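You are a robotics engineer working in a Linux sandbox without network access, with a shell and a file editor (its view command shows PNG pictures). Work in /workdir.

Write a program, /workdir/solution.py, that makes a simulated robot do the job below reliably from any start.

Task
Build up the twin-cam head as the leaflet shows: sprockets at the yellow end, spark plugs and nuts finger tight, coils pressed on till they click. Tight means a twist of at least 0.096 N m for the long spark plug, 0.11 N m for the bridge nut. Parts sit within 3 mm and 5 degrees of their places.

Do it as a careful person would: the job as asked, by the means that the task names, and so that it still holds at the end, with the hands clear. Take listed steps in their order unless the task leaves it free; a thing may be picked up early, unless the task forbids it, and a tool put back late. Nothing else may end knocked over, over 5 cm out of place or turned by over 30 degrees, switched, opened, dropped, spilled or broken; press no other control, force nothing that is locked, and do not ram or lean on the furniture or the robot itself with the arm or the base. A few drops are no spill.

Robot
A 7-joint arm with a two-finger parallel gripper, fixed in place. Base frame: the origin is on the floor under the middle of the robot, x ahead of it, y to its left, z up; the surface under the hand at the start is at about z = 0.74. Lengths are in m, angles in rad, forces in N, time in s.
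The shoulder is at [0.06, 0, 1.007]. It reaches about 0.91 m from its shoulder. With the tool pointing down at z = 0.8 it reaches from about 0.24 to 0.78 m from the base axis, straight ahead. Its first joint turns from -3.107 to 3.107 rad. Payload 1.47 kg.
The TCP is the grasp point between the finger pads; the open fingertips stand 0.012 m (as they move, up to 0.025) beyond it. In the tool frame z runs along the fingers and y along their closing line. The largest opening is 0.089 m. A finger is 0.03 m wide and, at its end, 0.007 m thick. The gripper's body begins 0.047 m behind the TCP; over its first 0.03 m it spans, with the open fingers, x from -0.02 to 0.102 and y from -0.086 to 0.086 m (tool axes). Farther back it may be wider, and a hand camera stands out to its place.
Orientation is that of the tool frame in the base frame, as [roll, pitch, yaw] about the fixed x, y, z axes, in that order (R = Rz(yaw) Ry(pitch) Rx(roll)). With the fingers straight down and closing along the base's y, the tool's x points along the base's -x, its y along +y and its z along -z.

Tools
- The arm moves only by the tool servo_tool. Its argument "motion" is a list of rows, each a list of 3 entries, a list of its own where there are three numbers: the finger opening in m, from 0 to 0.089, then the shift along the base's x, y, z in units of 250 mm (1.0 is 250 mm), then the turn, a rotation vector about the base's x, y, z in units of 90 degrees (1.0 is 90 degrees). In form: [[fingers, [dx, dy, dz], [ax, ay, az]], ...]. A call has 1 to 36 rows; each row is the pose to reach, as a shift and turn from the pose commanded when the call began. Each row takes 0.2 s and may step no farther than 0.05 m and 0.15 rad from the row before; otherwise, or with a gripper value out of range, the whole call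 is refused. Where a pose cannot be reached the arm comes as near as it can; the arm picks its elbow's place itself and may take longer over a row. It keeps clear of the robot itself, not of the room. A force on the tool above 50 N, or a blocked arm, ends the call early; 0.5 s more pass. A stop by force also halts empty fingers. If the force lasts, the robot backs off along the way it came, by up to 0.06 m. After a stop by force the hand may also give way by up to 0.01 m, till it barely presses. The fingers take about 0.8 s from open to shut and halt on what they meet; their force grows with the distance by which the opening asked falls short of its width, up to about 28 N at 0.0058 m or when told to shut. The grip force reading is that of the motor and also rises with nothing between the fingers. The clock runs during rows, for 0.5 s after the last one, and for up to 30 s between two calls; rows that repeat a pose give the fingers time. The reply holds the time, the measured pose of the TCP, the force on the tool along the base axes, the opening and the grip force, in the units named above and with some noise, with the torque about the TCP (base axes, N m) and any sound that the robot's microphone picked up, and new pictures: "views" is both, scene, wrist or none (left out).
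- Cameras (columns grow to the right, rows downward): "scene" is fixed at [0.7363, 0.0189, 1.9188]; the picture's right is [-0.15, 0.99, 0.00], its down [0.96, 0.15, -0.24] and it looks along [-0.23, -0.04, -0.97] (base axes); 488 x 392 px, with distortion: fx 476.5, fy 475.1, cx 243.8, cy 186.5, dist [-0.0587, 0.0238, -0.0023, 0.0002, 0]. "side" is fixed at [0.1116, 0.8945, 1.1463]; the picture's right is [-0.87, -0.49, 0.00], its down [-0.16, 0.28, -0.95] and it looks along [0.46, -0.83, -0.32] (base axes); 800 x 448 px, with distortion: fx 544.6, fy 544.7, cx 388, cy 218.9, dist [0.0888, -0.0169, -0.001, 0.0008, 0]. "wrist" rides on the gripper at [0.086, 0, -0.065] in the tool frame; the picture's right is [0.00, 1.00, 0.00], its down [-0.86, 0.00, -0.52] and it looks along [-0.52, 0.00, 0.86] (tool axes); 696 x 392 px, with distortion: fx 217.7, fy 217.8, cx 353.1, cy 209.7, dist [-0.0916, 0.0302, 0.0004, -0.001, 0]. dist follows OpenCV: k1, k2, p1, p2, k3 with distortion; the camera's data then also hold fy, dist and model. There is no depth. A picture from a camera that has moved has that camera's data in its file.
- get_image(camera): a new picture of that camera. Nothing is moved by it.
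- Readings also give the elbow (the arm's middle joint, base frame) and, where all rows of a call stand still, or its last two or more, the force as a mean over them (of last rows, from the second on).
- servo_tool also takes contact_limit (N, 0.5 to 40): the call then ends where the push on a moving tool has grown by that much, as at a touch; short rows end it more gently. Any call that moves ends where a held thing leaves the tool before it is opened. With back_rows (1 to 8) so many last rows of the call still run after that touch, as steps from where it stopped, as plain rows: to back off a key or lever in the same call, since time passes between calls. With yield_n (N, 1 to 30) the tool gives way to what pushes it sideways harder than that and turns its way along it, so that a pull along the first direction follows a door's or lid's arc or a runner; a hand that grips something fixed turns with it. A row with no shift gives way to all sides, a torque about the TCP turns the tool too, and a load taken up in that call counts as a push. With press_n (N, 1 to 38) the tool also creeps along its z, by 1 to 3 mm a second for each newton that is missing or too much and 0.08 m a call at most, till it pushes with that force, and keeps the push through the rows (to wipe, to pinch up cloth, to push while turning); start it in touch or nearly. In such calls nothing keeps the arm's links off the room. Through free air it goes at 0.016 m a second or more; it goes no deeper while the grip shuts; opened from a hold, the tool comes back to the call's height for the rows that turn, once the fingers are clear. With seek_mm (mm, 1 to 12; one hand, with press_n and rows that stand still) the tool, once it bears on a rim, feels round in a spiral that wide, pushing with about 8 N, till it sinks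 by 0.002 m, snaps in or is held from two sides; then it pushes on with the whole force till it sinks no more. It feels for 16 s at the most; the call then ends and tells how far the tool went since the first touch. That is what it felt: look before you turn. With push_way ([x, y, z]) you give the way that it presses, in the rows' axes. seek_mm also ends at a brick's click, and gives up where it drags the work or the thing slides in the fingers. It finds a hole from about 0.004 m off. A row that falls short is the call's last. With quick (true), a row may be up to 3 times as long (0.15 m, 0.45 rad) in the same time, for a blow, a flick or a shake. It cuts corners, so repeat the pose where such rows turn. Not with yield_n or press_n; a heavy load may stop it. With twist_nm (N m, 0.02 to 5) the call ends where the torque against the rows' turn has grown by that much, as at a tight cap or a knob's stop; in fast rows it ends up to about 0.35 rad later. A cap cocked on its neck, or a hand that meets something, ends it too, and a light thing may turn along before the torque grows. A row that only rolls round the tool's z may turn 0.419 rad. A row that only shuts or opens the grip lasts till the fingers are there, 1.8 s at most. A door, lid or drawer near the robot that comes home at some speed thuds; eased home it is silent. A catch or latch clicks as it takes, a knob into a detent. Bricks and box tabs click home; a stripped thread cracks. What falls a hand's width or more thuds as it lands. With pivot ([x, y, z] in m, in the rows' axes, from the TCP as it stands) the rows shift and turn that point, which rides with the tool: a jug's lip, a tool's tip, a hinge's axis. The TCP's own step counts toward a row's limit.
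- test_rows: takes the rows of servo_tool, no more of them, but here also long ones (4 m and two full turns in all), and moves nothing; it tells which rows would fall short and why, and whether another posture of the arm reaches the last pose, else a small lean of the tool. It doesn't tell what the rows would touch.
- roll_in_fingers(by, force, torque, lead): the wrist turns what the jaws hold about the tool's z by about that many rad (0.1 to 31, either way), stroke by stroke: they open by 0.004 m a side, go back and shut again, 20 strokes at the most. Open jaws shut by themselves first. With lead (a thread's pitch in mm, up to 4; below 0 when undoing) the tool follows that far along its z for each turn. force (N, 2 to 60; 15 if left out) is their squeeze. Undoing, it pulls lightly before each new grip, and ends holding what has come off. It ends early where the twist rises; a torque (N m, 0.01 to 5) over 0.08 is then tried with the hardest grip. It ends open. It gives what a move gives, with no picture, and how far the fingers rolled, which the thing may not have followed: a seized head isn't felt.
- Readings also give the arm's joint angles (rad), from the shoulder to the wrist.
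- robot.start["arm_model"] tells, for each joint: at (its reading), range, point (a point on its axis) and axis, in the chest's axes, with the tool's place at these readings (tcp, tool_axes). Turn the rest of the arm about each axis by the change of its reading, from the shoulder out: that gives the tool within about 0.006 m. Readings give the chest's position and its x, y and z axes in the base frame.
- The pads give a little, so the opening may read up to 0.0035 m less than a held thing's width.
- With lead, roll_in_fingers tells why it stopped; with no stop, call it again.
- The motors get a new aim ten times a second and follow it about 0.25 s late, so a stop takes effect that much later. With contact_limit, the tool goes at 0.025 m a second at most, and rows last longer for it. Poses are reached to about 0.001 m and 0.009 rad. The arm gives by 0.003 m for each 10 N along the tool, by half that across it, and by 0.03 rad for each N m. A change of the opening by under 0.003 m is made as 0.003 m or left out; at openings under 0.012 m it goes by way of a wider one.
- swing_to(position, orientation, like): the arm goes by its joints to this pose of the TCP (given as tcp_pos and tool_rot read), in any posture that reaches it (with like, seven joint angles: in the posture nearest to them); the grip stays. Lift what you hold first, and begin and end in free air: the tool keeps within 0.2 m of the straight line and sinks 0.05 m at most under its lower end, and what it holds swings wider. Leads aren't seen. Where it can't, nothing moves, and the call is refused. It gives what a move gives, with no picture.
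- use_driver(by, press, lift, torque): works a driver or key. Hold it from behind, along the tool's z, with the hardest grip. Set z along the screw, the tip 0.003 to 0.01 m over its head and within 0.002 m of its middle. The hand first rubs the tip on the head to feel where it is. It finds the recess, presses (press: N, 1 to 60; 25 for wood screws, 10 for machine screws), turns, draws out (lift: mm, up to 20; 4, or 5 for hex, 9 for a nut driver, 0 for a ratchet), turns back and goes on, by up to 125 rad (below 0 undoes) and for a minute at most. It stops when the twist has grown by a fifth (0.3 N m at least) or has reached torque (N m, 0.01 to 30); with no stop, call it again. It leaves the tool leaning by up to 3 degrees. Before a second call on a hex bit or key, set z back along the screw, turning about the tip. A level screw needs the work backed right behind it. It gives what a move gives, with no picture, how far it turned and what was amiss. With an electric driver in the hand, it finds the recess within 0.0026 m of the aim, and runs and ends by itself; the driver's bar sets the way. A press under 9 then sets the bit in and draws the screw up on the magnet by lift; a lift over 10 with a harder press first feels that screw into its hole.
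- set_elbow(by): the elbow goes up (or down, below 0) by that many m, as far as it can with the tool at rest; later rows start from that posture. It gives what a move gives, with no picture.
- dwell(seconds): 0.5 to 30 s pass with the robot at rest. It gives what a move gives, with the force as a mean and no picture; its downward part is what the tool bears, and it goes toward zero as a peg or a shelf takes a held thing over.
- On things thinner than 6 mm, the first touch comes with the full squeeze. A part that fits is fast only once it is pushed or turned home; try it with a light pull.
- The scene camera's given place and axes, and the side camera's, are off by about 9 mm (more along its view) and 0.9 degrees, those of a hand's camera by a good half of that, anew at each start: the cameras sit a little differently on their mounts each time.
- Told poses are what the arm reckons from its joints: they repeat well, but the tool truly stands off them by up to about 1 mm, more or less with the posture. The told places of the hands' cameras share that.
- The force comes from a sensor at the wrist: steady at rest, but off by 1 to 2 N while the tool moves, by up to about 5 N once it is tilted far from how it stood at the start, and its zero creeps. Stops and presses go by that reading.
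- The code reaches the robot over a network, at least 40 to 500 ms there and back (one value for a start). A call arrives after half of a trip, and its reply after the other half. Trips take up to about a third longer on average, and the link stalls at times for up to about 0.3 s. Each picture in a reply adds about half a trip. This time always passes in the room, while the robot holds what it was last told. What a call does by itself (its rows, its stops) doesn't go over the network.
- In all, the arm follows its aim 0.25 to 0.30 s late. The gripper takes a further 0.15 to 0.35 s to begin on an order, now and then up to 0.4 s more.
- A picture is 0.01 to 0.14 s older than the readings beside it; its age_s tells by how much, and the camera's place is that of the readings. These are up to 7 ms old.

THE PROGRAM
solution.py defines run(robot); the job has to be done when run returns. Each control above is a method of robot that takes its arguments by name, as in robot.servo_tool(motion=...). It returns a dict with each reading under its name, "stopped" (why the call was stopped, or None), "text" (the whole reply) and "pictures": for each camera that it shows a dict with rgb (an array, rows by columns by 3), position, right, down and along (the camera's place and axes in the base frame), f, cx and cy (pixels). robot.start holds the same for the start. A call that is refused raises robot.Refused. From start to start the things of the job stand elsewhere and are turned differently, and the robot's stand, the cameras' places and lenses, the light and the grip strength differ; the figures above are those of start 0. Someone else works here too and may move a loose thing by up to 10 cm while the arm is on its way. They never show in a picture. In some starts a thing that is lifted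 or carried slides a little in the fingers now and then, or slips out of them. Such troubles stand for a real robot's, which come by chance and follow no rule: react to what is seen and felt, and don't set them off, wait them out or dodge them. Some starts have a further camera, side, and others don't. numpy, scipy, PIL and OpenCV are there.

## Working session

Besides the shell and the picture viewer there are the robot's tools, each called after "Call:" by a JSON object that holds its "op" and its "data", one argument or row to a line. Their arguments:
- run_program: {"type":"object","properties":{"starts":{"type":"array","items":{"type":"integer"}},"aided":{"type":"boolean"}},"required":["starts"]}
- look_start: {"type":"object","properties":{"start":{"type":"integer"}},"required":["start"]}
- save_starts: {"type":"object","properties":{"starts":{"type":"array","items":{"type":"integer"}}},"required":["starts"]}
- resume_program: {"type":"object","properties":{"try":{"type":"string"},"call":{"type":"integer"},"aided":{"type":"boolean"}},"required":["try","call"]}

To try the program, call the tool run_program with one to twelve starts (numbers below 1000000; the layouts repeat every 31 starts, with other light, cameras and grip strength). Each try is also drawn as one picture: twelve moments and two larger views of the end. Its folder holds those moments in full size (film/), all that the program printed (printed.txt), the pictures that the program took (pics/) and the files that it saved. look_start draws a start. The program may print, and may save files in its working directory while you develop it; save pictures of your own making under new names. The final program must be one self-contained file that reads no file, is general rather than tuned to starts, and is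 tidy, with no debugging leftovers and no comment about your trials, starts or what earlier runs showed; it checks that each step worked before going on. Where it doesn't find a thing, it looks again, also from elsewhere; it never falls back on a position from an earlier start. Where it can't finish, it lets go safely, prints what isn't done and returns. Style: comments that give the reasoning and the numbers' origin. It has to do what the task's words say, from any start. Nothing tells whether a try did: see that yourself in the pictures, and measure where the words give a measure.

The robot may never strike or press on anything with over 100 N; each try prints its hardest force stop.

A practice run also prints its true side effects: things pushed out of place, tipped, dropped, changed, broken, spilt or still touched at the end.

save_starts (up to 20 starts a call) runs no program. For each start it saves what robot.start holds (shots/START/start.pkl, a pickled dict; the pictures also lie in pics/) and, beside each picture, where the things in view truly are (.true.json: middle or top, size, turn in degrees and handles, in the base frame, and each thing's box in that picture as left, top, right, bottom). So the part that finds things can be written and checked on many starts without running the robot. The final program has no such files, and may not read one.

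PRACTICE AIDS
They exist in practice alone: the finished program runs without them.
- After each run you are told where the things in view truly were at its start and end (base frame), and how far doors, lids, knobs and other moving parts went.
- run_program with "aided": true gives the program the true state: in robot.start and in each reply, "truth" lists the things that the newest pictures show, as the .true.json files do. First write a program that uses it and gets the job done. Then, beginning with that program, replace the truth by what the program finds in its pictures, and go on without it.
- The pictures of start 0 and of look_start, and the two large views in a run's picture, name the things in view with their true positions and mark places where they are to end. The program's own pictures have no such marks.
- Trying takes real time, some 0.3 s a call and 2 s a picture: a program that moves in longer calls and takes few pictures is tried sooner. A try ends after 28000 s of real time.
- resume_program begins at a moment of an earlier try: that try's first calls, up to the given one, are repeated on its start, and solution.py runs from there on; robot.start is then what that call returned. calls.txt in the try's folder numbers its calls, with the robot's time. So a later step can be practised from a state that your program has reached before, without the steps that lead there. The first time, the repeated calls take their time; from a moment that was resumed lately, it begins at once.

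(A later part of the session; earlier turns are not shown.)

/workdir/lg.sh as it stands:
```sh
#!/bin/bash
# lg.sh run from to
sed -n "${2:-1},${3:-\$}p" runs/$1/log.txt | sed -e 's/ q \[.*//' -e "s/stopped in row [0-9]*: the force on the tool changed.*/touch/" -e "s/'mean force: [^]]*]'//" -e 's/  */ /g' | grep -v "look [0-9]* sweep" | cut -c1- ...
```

```bash
cd /workdir && ./lg.sh 015_start1 8 | grep -v "fit [0-9]* take\| look " | cut -c1-180
```

```text
 fit 0 calibrate head [10, 11, 12, 13] [0.5203 0.0003 0.82 ] d [0.1 0.8 0. ] [0. 0. 0.1] share 0.93
 fit 1 calibrate head [10, 11, 12, 13, 14, 15, 16, 1, 2, 3, 6, 7, 8] [0.5202 0.0004 0.8211] d [-0.1 0.1 1. ] [ 0. 0. -0.4] share 0.96
eye [ 0.0027 -0.0025 0.0077 -0.008 0.0035 0.0053] table 0.7411 head [0.5202 0.0004 0.8211] -89.98
 leaflet [ 0.7515 -0.038 0.7411] -2
 tray [0.589 0.2995 0.7411] 90
 cradle [ 0.547 -0.336 0.7411] 91
 rack [ 0.3835 -0.286 0.7411] -87
 inlet camshaft [ 0.5034 -0.3385 0.784 ] -88
 exhaust camshaft [ 0.6857 -0.4111 0.7707] 140
 bridge [0.4337 0.2662 0.752 ] 7
 bridge [0.389 0.0455 0.7519] 102
 coil [ 0.3199 -0.3915 0.7519] -122
 coil [ 0.3852 -0.3199 0.8058] 180
 spark plug [ 0.3803 -0.2507 0.7889] 0
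 spark plug [ 0.3766 -0.1906 0.789 ] 0
 tappet [0.3469 0.4253 0.7537] 0
 tappet [0.6316 0.4809 0.7539] 0
 tappet [0.7157 0.4253 0.7538] 0
 tappet [0.3709 0.3387 0.7538] 0
 tappet [0.7089 0.1547 0.7537] 0
 tappet [0.6983 0.0115 0.7537] 0
 tappet [0.4669 0.1569 0.7538] 0
 tappet [0.3292 0.1764 0.7538] 0
 nut [0.4706 0.4157 0.747 ] 0
 nut [0.3798 0.483 0.747 ] 0
 nut [0.4599 0.3614 0.7469] 0
 nut [0.3991 0.4246 0.747 ] 0
>> mount spark plug [0.04 0. 0.033] 78
 fit 32 refit spark plug [17] [ 0.3761 -0.1909 0.789 ] d [-0.5 -0.3 -0. ] [-0. 0.1 0. ] share 0.92
>> take spark plug [ 0.3761 -0.1909 0.789 ] z[-0. -0. -1.] twist -1 mounts True 100
 shut [ 0.3766 -0.1905 0.8148] gap 0.0102 F [-0.1, 0.2, -0.2] T [0.02, -0.05, 0.0] []
 fit 35 check_grip spark plug [19] [ 0.5209 -0.0399 0.902 ] d [-0.1 0. 0.1] [-0. -0.1 -0. ] share 0.08
 stop feel 125 [0.5203, -0.0397, 0.88] F [-0.3, -0.5, 0.3] g 0.0102 touch
 insert [ 0.5203 -0.0397 0.88 ] gap 0.0102 F [-0.3, -0.5, 0.3] T [0.07, -0.03, 0.0] []
 stop g 178 [0.5199, -0.0396, 0.8748] F [-0.2, -0.3, 0.0] g 0.0173 the twist at the wrist rose to the torque asked for [, 'fingers rolled: 4.416', 'strokes: 3']
 screw [ 0.5199 -0.0396 0.8748] gap 0.0173 F [-0.2, -0.3, 0.0] T [0.05, -0.03, 0.01] 24.70020311618853 [, 'fingers rolled: 4.416', 'strokes: 3']
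 fit 36 check_head head [20] [0.5202 0.0002 0.821 ] d [-0. -0.2 -0.1] [0. 0. 0.] share 0.99
 fit 37 mount spark plug [20] [ 0.5202 -0.0396 0.8492] d [-0.1 -0. 0.1] [0. 0. 0.] share 0.88
 real 91
>> mount inlet camshaft [ 0. -0.045 0.027] 188
 fit 38 refit inlet camshaft [21, 22, 23] [ 0.503 -0.3388 0.7839] d [-0.3 -0.3 -0.1] [-0.2 -0. -0.1] share 0.91
>> take inlet camshaft [ 0.503 -0.3388 0.7839] z[ 0. -0. -1.] twist 51 mounts True 206
 shut [ 0.5036 -0.339 0.8011] gap 0.0182 F [-1.8, -0.1, 0.4] T [0.14, -0.03, 0.07] []
 fit 41 check_grip inlet camshaft [25] [0.4751 0.0018 0.8721] d [-0.1 0.9 0.1] [-0.6 0. -0. ] share 0.78
 stop feel 234 [0.4751, 0.0007, 0.865] F [-0.7, -0.2, -5.2] g 0.0182 touch
 insert [0.4751 0.0007 0.865 ] gap 0.0182 F [-0.7, -0.2, -5.2] T [0.42, -0.01, 0.06] []
 fit 42 check_head head [26] [0.5203 0.0004 0.821 ] d [ 0.1 0. -0.1] [ 0. 0. -0.] share 0.95
 fit 43 mount inlet camshaft [26] [0.4752 0.0003 0.8479] d [-0. -0.1 -0.2] [0. 0. 0.] share 0.76
 real 49
>> mount exhaust camshaft [0. 0.045 0.027] 244
 fit 44 refit exhaust camshaft [27, 28, 29] [ 0.684 -0.4097 0.7677] d [-1.7 1.3 -3. ] [ 2.9 3.6 -0.7] share 0.83
>> take exhaust camshaft [ 0.684 -0.4097 0.7677] z[ 0.09 -0.08 -0.99] twist 7 mounts False 262
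 shut [ 0.6615 -0.3956 0.7871] gap 0.0368 F [-0.8, 0.1, 0.2] T [0.03, -0.06, 0.03] []
>> put_down 277
 stop feel 284 [0.6714, -0.218, 0.7825] F [-0.3, -0.2, -4.4] g 0.0368 touch
 fit 47 refit exhaust camshaft [32, 33, 34] [ 0.6865 -0.2416 0.7632] d [ 1.2 -0.7 -0.2] [0.2 0.1 0.1] share 0.74
>> take exhaust camshaft [ 0.6865 -0.2416 0.7632] z[-0.04 0.1 -0.99] twist 45 mounts True 300
 shut [ 0.6867 -0.2428 0.7801] gap 0.0182 F [-0.4, -0.2, 0.3] T [0.1, 0.03, 0.1] []
 fit 50 check_grip exhaust camshaft [36] [0.5649 0.0003 0.8731] d [ 0.2 -0.7 0.6] [ 0. 0. -0.] share 0.76
 stop feel 331 [0.5652, 0.0005, 0.8646] F [-0.6, -0.5, -5.0] g 0.0182 touch
 insert [0.5652 0.0005 0.8646] gap 0.0182 F [-0.6, -0.5, -5.0] T [0.22, -0.06, -0.01] []
 fit 51 check_head head [37] [0.5199 0.0001 0.821 ] d [-0.3 -0.3 -0.1] [ 0. 0. -0.] share 0.95
 fit 52 mount exhaust camshaft [37] [0.5653 0.0001 0.8475] d [ 0.1 -0.3 -0.6] [0. 0. 0.] share 0.69
 real 83
>> mount bridge [0.092 0. 0.0385] 340
 fit 53 refit bridge [38] [0.4333 0.2659 0.7522] d [-0.5 -0.3 0.2] [ 0. 0. -0.1] share 1.0
>> take bridge [0.4333 0.2659 0.7522] z[ 0. -0. -1.] twist 29 mounts True 352
 shut [0.4338 0.2661 0.7757] gap 0.0179 F [-0.3, -0.3, 0.3] T [0.07, -0.08, 0.01] []
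 fit 56 check_grip bridge [40] [ 0.5204 -0.0911 0.9018] d [-0. -0.2 0.2] [ 0. -0.4 -0. ] share 0.77
 stop feel 381 [0.5206, -0.092, 0.8835] F [0.1, -0.2, 0.2] g 0.0179 touch
 insert [ 0.5206 -0.092 0.8835] gap 0.0179 F [0.1, -0.2, 0.2] T [0.04, -0.01, 0.0] []
 fit 57 check_head head [41] [0.5202 0.0001 0.821 ] d [ 0. -0.3 -0.1] [ 0. 0. -0.] share 0.92
 fit 58 mount bridge [41] [ 0.5199 -0.0918 0.8599] d [-0.4 -0.2 0.3] [0. 0. 0.] share 0.76
 real 44
>> mount nut [ 0.092 -0.0685 0.0632] 389
 fit 59 refit nut [42] [0.4596 0.361 0.7469] d [-0.3 -0.4 -0.1] [0. 0. 0.] share 0.94
>> take nut [0.4596 0.361 0.7469] z[ 0. -0. -1.] twist -18 mounts True 399
 shut [0.4597 0.3611 0.7709] gap 0.0128 F [0.0, -0.6, 0.2] T [0.11, -0.02, 0.0] []
 fit 62 check_grip nut [44] [ 0.4521 -0.091 0.897 ] d [-0. 0. -0.8] [ 0.2 0.2 -0. ] share 0.92
 stop feel 426 [0.451, -0.0916, 0.9084] F [-2.7, -1.5, 1.4] g 0.0131 touch
 insert [ 0.451 -0.0916 0.9084] gap 0.0131 F [-2.7, -1.5, 1.4] T [0.09, 0.01, 0.0] []
 stop g 564 [0.4513, -0.0919, 0.9018] F [0.0, -0.4, 0.0] g 0.0211 the twist at the wrist rose to the torque asked for [, 'fingers rolled: 0.017', 'strokes: 2']
 screw [ 0.4513 -0.0919 0.9018] gap 0.0211 F [0.0, -0.4, 0.0] T [0.08, 0.0, -0.01] 37.724885755960095 [, 'fingers rolled: 0.017', 'strokes: 2']
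 fit 63 check_head head [45] [0.5202 0.0005 0.8211] d [-0. 0.1 0. ] [ 0. 0. -0.] share 0.95
 fit 64 mount nut [45] [ 0.4518 -0.0916 0.8768] d [ 0. 0. -0.] [0. 0. 0.] share 0.0
 real 233
>> mount nut [0.092 0.0685 0.0632] 572
 fit 65 refit nut [46] [0.4701 0.4153 0.7469] d [-0.5 -0.4 -0.1] [0. 0. 0.] share 0.98
>> take nut [0.4701 0.4153 0.7469] z[ 0. -0. -1.] twist -15 mounts True 580
 shut [0.4703 0.4151 0.7708] gap 0.0147 F [0.0, -0.2, 0.1] T [0.06, -0.02, -0.02] []
 fit 68 check_grip nut [48] [ 0.5888 -0.0912 0.8962] d [ 0. -0.1 -1. ] [ 0.2 0.4 -0. ] share 0.9
 stop feel 606 [0.5887, -0.0913, 0.9082] F [0.3, -0.6, 0.5] g 0.0131 touch
 insert [ 0.5887 -0.0913 0.9082] gap 0.0131 F [0.3, -0.6, 0.5] T [0.08, 0.04, 0.01] []
 stop g 861 [0.5888, -0.0912, 0.8985] F [0.1, -0.1, 0.3] g 0.0227 the twist at the wrist rose to the torque asked for [, 'fingers rolled: 0.349', 'strokes: 2']
 screw [ 0.5888 -0.0912 0.8985] gap 0.0227 F [0.1, -0.1, 0.3] T [0.05, 0.01, -0.02] 48.72630088462118 [, 'fingers rolled: 0.349', 'strokes: 2']
 fit 69 check_head head [49] [0.5201 0.0005 0.821 ] d [-0.2 0.1 -0. ] [ 0. 0. -0.1] share 0.92
 fit 70 mount nut [49] [ 0.588 -0.0907 0.8759] d [-0.7 0.8 -0.8] [0. 0. 0.] share 0.45
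 real 419
>> mount coil [0.04 0. 0.096] 870
 fit 71 refit coil [50, 51, 52] [ 0.3846 -0.3178 0.8006] d [-0.6 2.1 -5.2] [-0.6 -0.4 -0. ] share 0.54
>> take coil [ 0.3846 -0.3178 0.8006] z[ 0.02 0.01 -1. ] twist -45 mounts True 891
!! TROUBLE mount the coil has been moved
!! TROUBLE the coil has been moved
```

```bash
cd /workdir && ls && wc -l src/*.py && cat src/a_geometry.py src/b_models.py
```

```text
__pycache__
ba0.py
ba1.py
build.sh
core.py
data.py
dev.py
ef.py
exp1.py
kin0.py
lg.sh
lib0.py
lib1.py
m5.py
pics
runs
shots
solution.py
src
start0
t1.py
t2.py
t2b.py
t2c.py
t3.py
t4.py
t5.py
tr.py
v
v004.npy
viz.py
x004.npy
  156 src/a_geometry.py
  232 src/b_models.py
  271 src/c_vision.py
  183 src/d_arm.py
  234 src/e_bench.py
  178 src/f_grips.py
  234 src/g_job.py
 1488 total
"""Builds up the twin-cam head in the leaflet's order: plugs, tappets, camshafts, bridges, nuts, coils.

All seeing is done with the wrist camera. Every thing has a small model: a colour pattern that finds it
in pictures laid flat onto the table, edges that fix its pose, and solids that the hand has to keep clear
of. Sizes were measured in close pictures and are written in mm; poses are 4 x 4 matrices in m.
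"""
import heapq
from dataclasses import dataclass, field, replace
from functools import cached_property, lru_cache
from itertools import product

import cv2
import numpy as np
from scipy import fft, ndimage, sparse
from scipy.optimize import least_squares
from scipy.sparse.csgraph import dijkstra
from scipy.spatial.transform import Rotation

MM = 0.001
DEG = np.pi / 180
X, Y, Z = np.eye(3)
inv = np.linalg.inv
norm = np.linalg.norm


class Trouble(Exception):
    """A step did not work out."""


# ---------------------------------------------------------------- frames and solids

def pose(position=(0, 0, 0), rotation=(0, 0, 0)):
    T = np.eye(4)
    T[:3, :3] = Rotation.from_rotvec(rotation).as_matrix()
    T[:3, 3] = position
    return T


def shift(x=0.0, y=0.0, z=0.0):
    return pose((x * MM, y * MM, z * MM))


def raised(T, mm):
    return shift(z=mm) @ T


def turn(axis, angle):
    return pose(rotation=axis * angle)


def nudged(T, step):
    """T moved by six numbers in its own frame: a shift and a rotation vector."""
    return T @ pose(step[:3], step[3:])


def apply(T, points):
    return points @ T[:3, :3].T + T[:3, 3]


def spin(A, B):
    """The rotation vector, in base axes, that takes A's orientation to B's."""
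    return Rotation.from_matrix(B[:3, :3] @ A[:3, :3].T).as_rotvec()


def between(A, B, share):
    T = pose(rotation=spin(A, B) * share) @ A
    T[:3, 3] = A[:3, 3] + share * (B[:3, 3] - A[:3, 3])
    return T


def heading(T):
    return np.arctan2(T[1, 0], T[0, 0])


def apart(A, B):
    return norm(A[:3, 3] - B[:3, 3])


def wrapped(angle):
    return (angle + np.pi) % (2 * np.pi) - np.pi


def unit(v):
    return v / (norm(v, axis=-1, keepdims=True) + 1e-12)


# A solid is (pose, half sizes, whether it is a cylinder about its own z).

def box(x, y, z):
    spans = np.sort(np.array([x, y, z], float)) * MM
    return pose(spans.mean(1)), (spans[:, 1] - spans[:, 0]) / 2, False


def post(radius, z, x=0, y=0):
    return shift(x, y, np.mean(z)), np.array([radius, radius, abs(z[1] - z[0]) / 2]) * MM, True


def shaft(radius, x):
    return placed(turn(Y, np.pi / 2), [post(radius, x)])[0]


def placed(T, solids):
    return [(T @ S, half, is_round) for S, half, is_round in solids]


def distance(points, solids, horizon=0.03):
    """Signed distance from each point to the nearest solid, exact up to the horizon."""
    nearest = np.full(len(points), horizon)
    low, high = points.min(0) - horizon, points.max(0) + horizon
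    for S, half, is_round in solids:
        extent = np.abs(S[:3, :3]) @ half
        if np.any(S[:3, 3] + extent < low) or np.any(S[:3, 3] - extent > high):
            continue
        q = np.abs((points - S[:3, 3]) @ S[:3, :3])
        d = np.c_[np.hypot(q[:, 0], q[:, 1]), q[:, 2]] - half[1:] if is_round else q - half
        nearest = np.minimum(nearest, norm(np.maximum(d, 0), axis=1) + np.minimum(d.max(1), 0))
    return nearest


def skin(solids, step):
    """Points all over the solids' faces, about a step apart."""
    points = []
    for S, half, is_round in solids:
        grid = np.stack(np.meshgrid(*[np.linspace(-1, 1, int(2 * h / step) + 2) for h in half]), -1).reshape(-1, 3)
        grid = grid[np.abs(grid).max(1) > 0.999]
        if is_round:
            grid[:, :2] = unit(grid[:, :2]) * np.abs(grid[:, :2]).max(1, keepdims=True)
        points.append(apply(S, grid * half))
    return np.vstack(points)


# ---------------------------------------------------------------- the hand

TIP = 25.0                 # mm from the TCP to the fingertips at openings up to 30 mm
OPEN = 0.089
DOWN = turn(X, np.pi)      # fingers down, camera toward the base's +x


def tip_length(gap):
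    """The fingers ride on 55 mm links, so their tips draw back from 25 to 12 mm as they open."""
    return np.sqrt(55 ** 2 - (gap / MM / 2 - 9) ** 2) - 30


@lru_cache(maxsize=None)
def hand_points(gap_mm):
    """Points on the fingers, linkage and body, and on the bulk behind them, in the tool frame."""
    tip, inner = tip_length(gap_mm * MM), gap_mm / 2
    fingers, links = [], []
    for s in (-1, 1):
        fingers += [box((-15, 15), (s * inner, s * (inner + 8)), (tip - 4, tip)),
                    box((-15, 15), (s * inner, s * (inner + 11.5)), (tip - 42, tip - 5))]
        links += [box((-15, 15), (s * (inner + 2), s * (inner + 24)), (tip - 56, tip - 38)),
                  box((-15, 15), (s * (inner + 5), s * (inner + 48)), (tip - 75, tip - 52))]
    palm = [box((-20, 37), (-52, 52), (-90, -47))]
    bulk = [box((60, 105), (-48, 48), (-90, -47)), box((-58, 105), (-62, 62), (-150, -90)), post(58, (-300, -150))]
    return np.vstack([skin(fingers, 0.004), skin(links + palm, 0.007)]), skin(bulk, 0.014)


# ---------------------------------------------------------------- models of the things

COLOURS = ("light", "blue", "yellow", "green", "wood", "brass", "red", "grey", "dark")


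def edge(points, tangents, normals, colour, rising, radius=0.0):
    """Rows of point, tangent, normal, limb radius, colour and whether that rises (1) or falls (-1) along the normal."""
    rows = np.zeros((len(points), 12))
    rows[:, :3], rows[:, 3:6], rows[:, 6:9] = points * MM, tangents, normals
    rows[:, 9:] = radius * MM, COLOURS.index(colour), rising
    return rows


def ring(centre, radius, colour, rising, count=24):
    t = np.arange(count) * 2 * np.pi / count
    out = np.c_[np.cos(t), np.sin(t), 0 * t]
    return edge(centre + radius * out, np.cross(Z, out), out, colour, rising)


def hoop(centre, axis, radius, toward, colour, rising, angles):
    """Points round a cylinder, where one material follows another along its axis."""
    t = np.array(angles)[:, None] * DEG
    out = np.cos(t) * toward + np.sin(t) * np.cross(axis, toward)
    return edge(centre + radius * out, np.cross(axis, out), axis, colour, rising)


def line(a, b, normal, colour, rising, count):
    return edge(np.linspace(a, b, count), unit(np.subtract(b, a)), normal, colour, rising)


def limbs(a, b, radius, colour, rising, count):
    """The two outlines of a cylinder; where they lie on it depends on the view."""
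    return np.vstack([edge(np.linspace(a, b, count), unit(np.subtract(b, a)), 0, colour, rising, r)
                      for r in (radius, -radius)])


def patch(x, y):
    axes = [np.linspace(*span, int(abs(span[1] - span[0]) / 1.5) + 2) for span in (x, y)]
    return np.stack(np.meshgrid(*axes), -1).reshape(-1, 2) * MM


def disc(outer, inner=0, x=0, y=0):
    points = patch((-outer, outer), (-outer, outer))
    r = norm(points, axis=1) / MM
    return points[(r >= inner) & (r <= outer)] + (x * MM, y * MM)


def border(x, y, start=3, width=6):
    """A band round a rectangle."""
    points = patch(np.add(x, (-start - width, start + width)), np.add(y, (-start - width, start + width)))
    outside = np.abs(points / MM - (np.mean(x), np.mean(y))) - (np.ptp(x) / 2, np.ptp(y) / 2)
    return points[outside.max(1) >= start]


@dataclass(eq=False)
class Kind:
    """How a thing looks while it lies one way up.

    pattern: (colour, mm over its support, weight, patches) as seen from above; a good match scores near 1.
    rest, stance: the origin's height over the support, and the orientation at yaw 0.
    turns: yaws (degrees) that look different from each other.
    loose: how far the pose may be from a match, as x, y, z (mm) and roll, pitch, yaw (degrees) in level axes."""
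    name: str
    solids: list
    pattern: list
    rest: float = 0
    stance: np.ndarray = field(default_factory=pose)
    turns: int = 360
    edges: np.ndarray = None
    loose: tuple = (5, 5, 0.4, 0, 0, 0)
    least: float = 0.45
    count: int = 1
    part: "Kind" = None
    looks: list = field(default_factory=list)

    def __post_init__(self):
        self.part = self.part or self
        self.looks.append(self)

    @cached_property
    def hull(self):
        return skin(self.solids, 0.006)

    def other_way_up(self, **changes):
        return replace(self, **changes)


ON_ITS_SIDE, UPSIDE_DOWN = turn(Y, np.pi / 2), turn(X, np.pi)


def both(*values):
    return [s * v for v in values for s in (-1, 1)]


# The head's frame lies in the middle of its deck: x toward the yellow end, y toward the exhaust side.
DECK = 80
BORES = list(product(both(22, 58), both(45)))
WELLS = [(x, 0) for x in both(40)]
STUDS = list(product(both(92), both(68.5)))
DRAINS = list(product(both(73.5), both(19)))
HEAD = Kind(
    "head", rest=DECK, turns=180, loose=(5, 5, 0.4, 0, 0, 3), least=0.5,
    solids=[box((-103, 103), (-83, 83), (-DECK, 0))] + placed(shift(z=-40), [shaft(17, (-124, -100))])
    + [box((s * 83, s * 101), (-80, 80), (0, 27)) for s in (-1, 1)]
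    + [box((-101, 101), (s * 73, s * 81), (0, 3)) for s in (-1, 1)]
    + [post(4, (27, 60), *at) for at in STUDS] + [post(14, (0, 4), *at) for at in WELLS],
    pattern=[("grey", DECK, 0.6, [patch((-98, 98), (-76, 76))]),
             ("grey", DECK, -0.3, [border((-103, 103), (-83, 83), 8)]),
             ("light", DECK, 0.8, [disc(20, 16, *at) for at in BORES] + [disc(13, 9, *at) for at in WELLS]),
             ("light", DECK, -0.8, [disc(13.5, 9, *at) for at in BORES] + [disc(6, 0, *at) for at in WELLS] * 4)],
    edges=np.vstack([ring((*at, 0), 14.4, "light", 1) for at in BORES]
                    + [ring((*at, 0), 4.5, "light", 1, 12) for at in DRAINS]
                    + [ring((*at, 4), 7.15, "light", 1, 16) for at in WELLS]))

TAPPET = Kind(
    "tappet", rest=13, turns=0, count=8, solids=[post(14, (-13, 13))],
    pattern=[("grey", 26, 1.1, [disc(12)]), ("grey", 26, -1.6, [disc(22, 17)])],
    edges=np.vstack([ring((0, 0, 13), 13.9, "grey", -1, 32), ring((0, 0, 13), 11.7, "light", 1, 32)]))

NUT = Kind(
    "nut", rest=6, turns=0, count=4, least=0.3, solids=[post(9, (-6, -5)), post(7.2, (-5, 6))],
    pattern=[("brass", 6, 1.2, [disc(7)]), ("brass", 6, -2.0, [disc(19, 13)])],
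    edges=np.vstack([ring((0, 0, 6), 4, "yellow", 1), ring((0, 0, -5.2), 9, "yellow", -1)]))

PLUG = Kind(
    "spark plug", rest=48, turns=0, count=2, least=0.3, loose=(5, 5, 0.4, 0.7, 0.7, 0),
    solids=[post(7, (-41, -24)), post(9.4, (-24, -3)), post(5.5, (-3, 33)), post(3, (33, 41))],
    pattern=[(colour, h, weight, [points]) for h in (50, 62, 74) for colour, weight, points in
             (("grey", 0.3, disc(4)), ("grey", -0.35, disc(18, 12)), ("blue", 0.15, disc(4)), ("blue", -0.15, disc(18, 12)))],
    edges=np.vstack([limbs((0, 0, 1), (0, 0, 31), 5.5, "blue", -1, 16), limbs((0, 0, 35), (0, 0, 40), 3, "blue", 0, 4),
                     ring((0, 0, 41), 3, "blue", 0, 12)]))

BRIDGE = Kind(
    "bridge", rest=11, turns=180, count=2, loose=(5, 5, 0.4, 0, 0, 3),
    solids=[box((-80, 80), (-9, 9), (-11, 11)), box((-50, 50), (-3, 3), (11, 14))],
    pattern=[("grey", 22, 0.9, [patch((-78, 78), (-6, 6))]), ("grey", 22, -0.8, [patch((-80, 80), (s * 14, s * 19)) for s in (-1, 1)]),
             ("grey", 22, -0.2, [patch((s * 84, s * 90), (-7, 7)) for s in (-1, 1)]),
             ("light", 22, 0.25, [patch((s * 52, s * 61), (-5, 5)) for s in (-1, 1)]),
             ("light", 22, -0.25, [disc(3, 0, x) for x in both(68.5)])],
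    edges=np.vstack([ring((x, 0, 11), 4.5, "light", 1) for x in both(68.5)]
                    + [line((-76, 9 * s, 11), (76, 9 * s, 11), s * Y, "grey", -1, 20) for s in (-1, 1)]
                    + [line((80 * s, -6, 11), (80 * s, 6, 11), s * X, "grey", -1, 5) for s in (-1, 1)]))

# A camshaft's frame lies between the middle lobes, x toward the sprocket, the lobes' noses level.
LOBES = both(22, 58)
NECKS = [(-78, -67), (-49, -31), (-13, 13), (31, 49), (67, 76)]


def camshaft(name, has_phaser):
    solids = [shaft(9.2, (-105, 112)), shaft(12, (-105, -80)), shaft(16, (78, 106)), shaft(35.5, (112, 118)),
              shaft(27, (118, 135)) if has_phaser else shaft(6, (118, 124)), shaft(6, (118, 141 if has_phaser else 124))]
    solids += [shaft(15, (x - 7, x + 7)) for x in LOBES]
    solids += [box((x - 7, x + 7), (0, 22 * np.sign(x)), (-9, 9)) for x in LOBES]
    pattern = [("grey", 42, 0.55, [patch((-100, 105), (-6, 6))]), ("grey", 38, -0.5, [patch((-100, 75), (s * 24, s * 29)) for s in (-1, 1)]),
               ("light", 50, 0.45, [patch((x - 5, x + 5), (-7, 7)) for x in LOBES + both(92)]),
               ("light", 46, -0.45, [patch((a + 2, b - 2), (-6, 6)) for a, b in NECKS]),
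               ("dark", 42, 0.3, [patch((112, 118), (-30, 30))]),
               ("brass", 50, 0.15 if has_phaser else -0.3, [patch((122, 134), (-20, 20))])]
    edges = [limbs((a, 0, 0), (b, 0, 0), 9.2, "light", 1, (b - a) // 3) for a, b in NECKS]
    edges += [hoop((x + 6.8 * s, 0, 0), s * X, 14.8, Z, "light", -1, range(-24, 25, 12)) for x in LOBES for s in (-1, 1)]
    return Kind(name, solids, pattern, rest=36, edges=np.vstack(edges), loose=(5, 5, 10, 0, 6, 3))


INLET, EXHAUST = camshaft("inlet camshaft", True), camshaft("exhaust camshaft", False)

# A coil's frame lies at its middle, z toward its head, x toward the connector.
ROUND = range(0, 360, 15)
COIL = Kind(
    "coil", rest=16, count=2, loose=(6, 6, 8, 0, 10, 3), stance=ON_ITS_SIDE @ turn(Z, np.pi),
    solids=[post(10.75, (-47, -2)), post(11.2, (-2, 25)), box((-16, 16), (-13, 13), (25, 47)),
            box((-13, 13), (-16, 16), (25, 47)), box((16, 28), (-10, 10), (30, 44))],
    pattern=[("red", 16, 0.75, [patch((-44, -5), (-7, 7))]), ("red", 16, -0.6, [border((-47, -2), (-11, 11))]),
             ("grey", 18, 0.3, [patch((1, 44), (-8, 8))]), ("wood", 18, -0.2, [patch((1, 44), (-8, 8))])],
    edges=np.vstack([limbs((0, 0, -45), (0, 0, -5), 10.75, "red", -1, 16), limbs((0, 0, 1), (0, 0, 22), 11.2, "light", 1, 7),
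                     hoop((0, 0, -2), Z, 11, X, "red", -1, ROUND), hoop((0, 0, -47), -Z, 10.5, X, "red", -1, ROUND)]))
STANDING_COIL = COIL.other_way_up(
    rest=59, stance=pose(), turns=0, loose=(5, 5, 5, 2, 2, 0), least=0.5,
    pattern=[("grey", 104, 0.5, [disc(13)]), ("grey", 104, -0.4, [disc(36, 29)]), ("red", 24, 1.0, [disc(9)]),
             ("red", 24, -1.0, [disc(40, 30)])])

# What merely stands in the way.
TRAY = Kind("tray", [box((-121, 121), (-61, 61), (0, 16))], turns=180,
            pattern=[("wood", 14, 1, [patch((-118, 118), (-58, 58))]), ("wood", 14, -0.8, [border((-120, 120), (-60, 60))])])
CRADLE = Kind("cradle", [box((-105, 105), (-85, 85), (0, 10))] + [box((s * 83, s * 102), (-72, 72), (0, 43)) for s in (-1, 1)],
              turns=180, least=0.35,
              pattern=[("green", 10, -1, [patch((-102, 102), (-82, 82))]), ("wood", 10, -0.8, [border((-105, 105), (-85, 85))]),
                       ("wood", 10, 0.6, [patch((-102, 102), (-82, 82))]),
                       ("wood", 43, 0.4, [patch((s * 85, s * 100), (-68, 68)) for s in (-1, 1)])])
RACK = Kind("rack", [box((-126, 0), (-29, 29), (0, 24)), box((0, 126), (-29, 29), (0, 12))] + [post(5, (12, 42), x) for x in (31, 95)],
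            pattern=[("wood", 24, 0.5, [patch((-124, -2), (-26, 26))]), ("wood", 12, 0.5, [patch((2, 124), (-26, 26))]),
                     ("wood", 18, -0.8, [border((-126, 126), (-29, 29), 5)]),
                     ("grey", 50, 0.1, [disc(5, 0, x) for x in (-96, -36)])])
# An A3 sheet on a stand that leans back by 25 degrees; its frame lies in the middle of its lower edge, x behind it.
LEAFLET = Kind("leaflet", placed(turn(Y, 25 * DEG), [box((-3, 6), (-213, 213), (0, 305))]) + [box((0, 190), (-213, 213), (0, 8))],
               pattern=[("grey", h, weight / 3, [patch(np.add(x, 0.466 * h), y) for y in ys]) for h in (10, 60, 120)
                        for weight, x, ys in ((1, (2, 8), [(-205, 205)]), (-0.6, (0, 8), [(-235, -215), (215, 235)]))]
               + [("grey", 4, -0.6, [patch((-14, -4), (-205, 205))])])


@dataclass(eq=False)
class Thing:
    kind: Kind
    pose: np.ndarray

    @property
    def part(self):
        return self.kind.part

    @property
    def solids(self):
        return placed(self.pose, self.kind.solids)

    @property
    def axis(self):
        return self.pose[:3, 0 if self.part in (INLET, EXHAUST, BRIDGE) else 2]

    @property
    def stands(self):
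        return abs(self.axis[2]) > 0.75

    @property
    def level(self):
        """Its frame, turned so that z points about up and, where it lies, x along it."""
        if self.part is BRIDGE:
            return max((self.pose @ turn(X, k * np.pi / 2) for k in range(4)), key=lambda T: T[2, 2])
        if self.stands:
            return self.pose @ turn(X, np.pi * (self.axis[2] < 0))
        T, side = self.pose.copy(), unit(np.cross(Z, self.axis))
        T[:3, :3] = np.c_[self.axis, side, np.cross(self.axis, side)]
        return T
```

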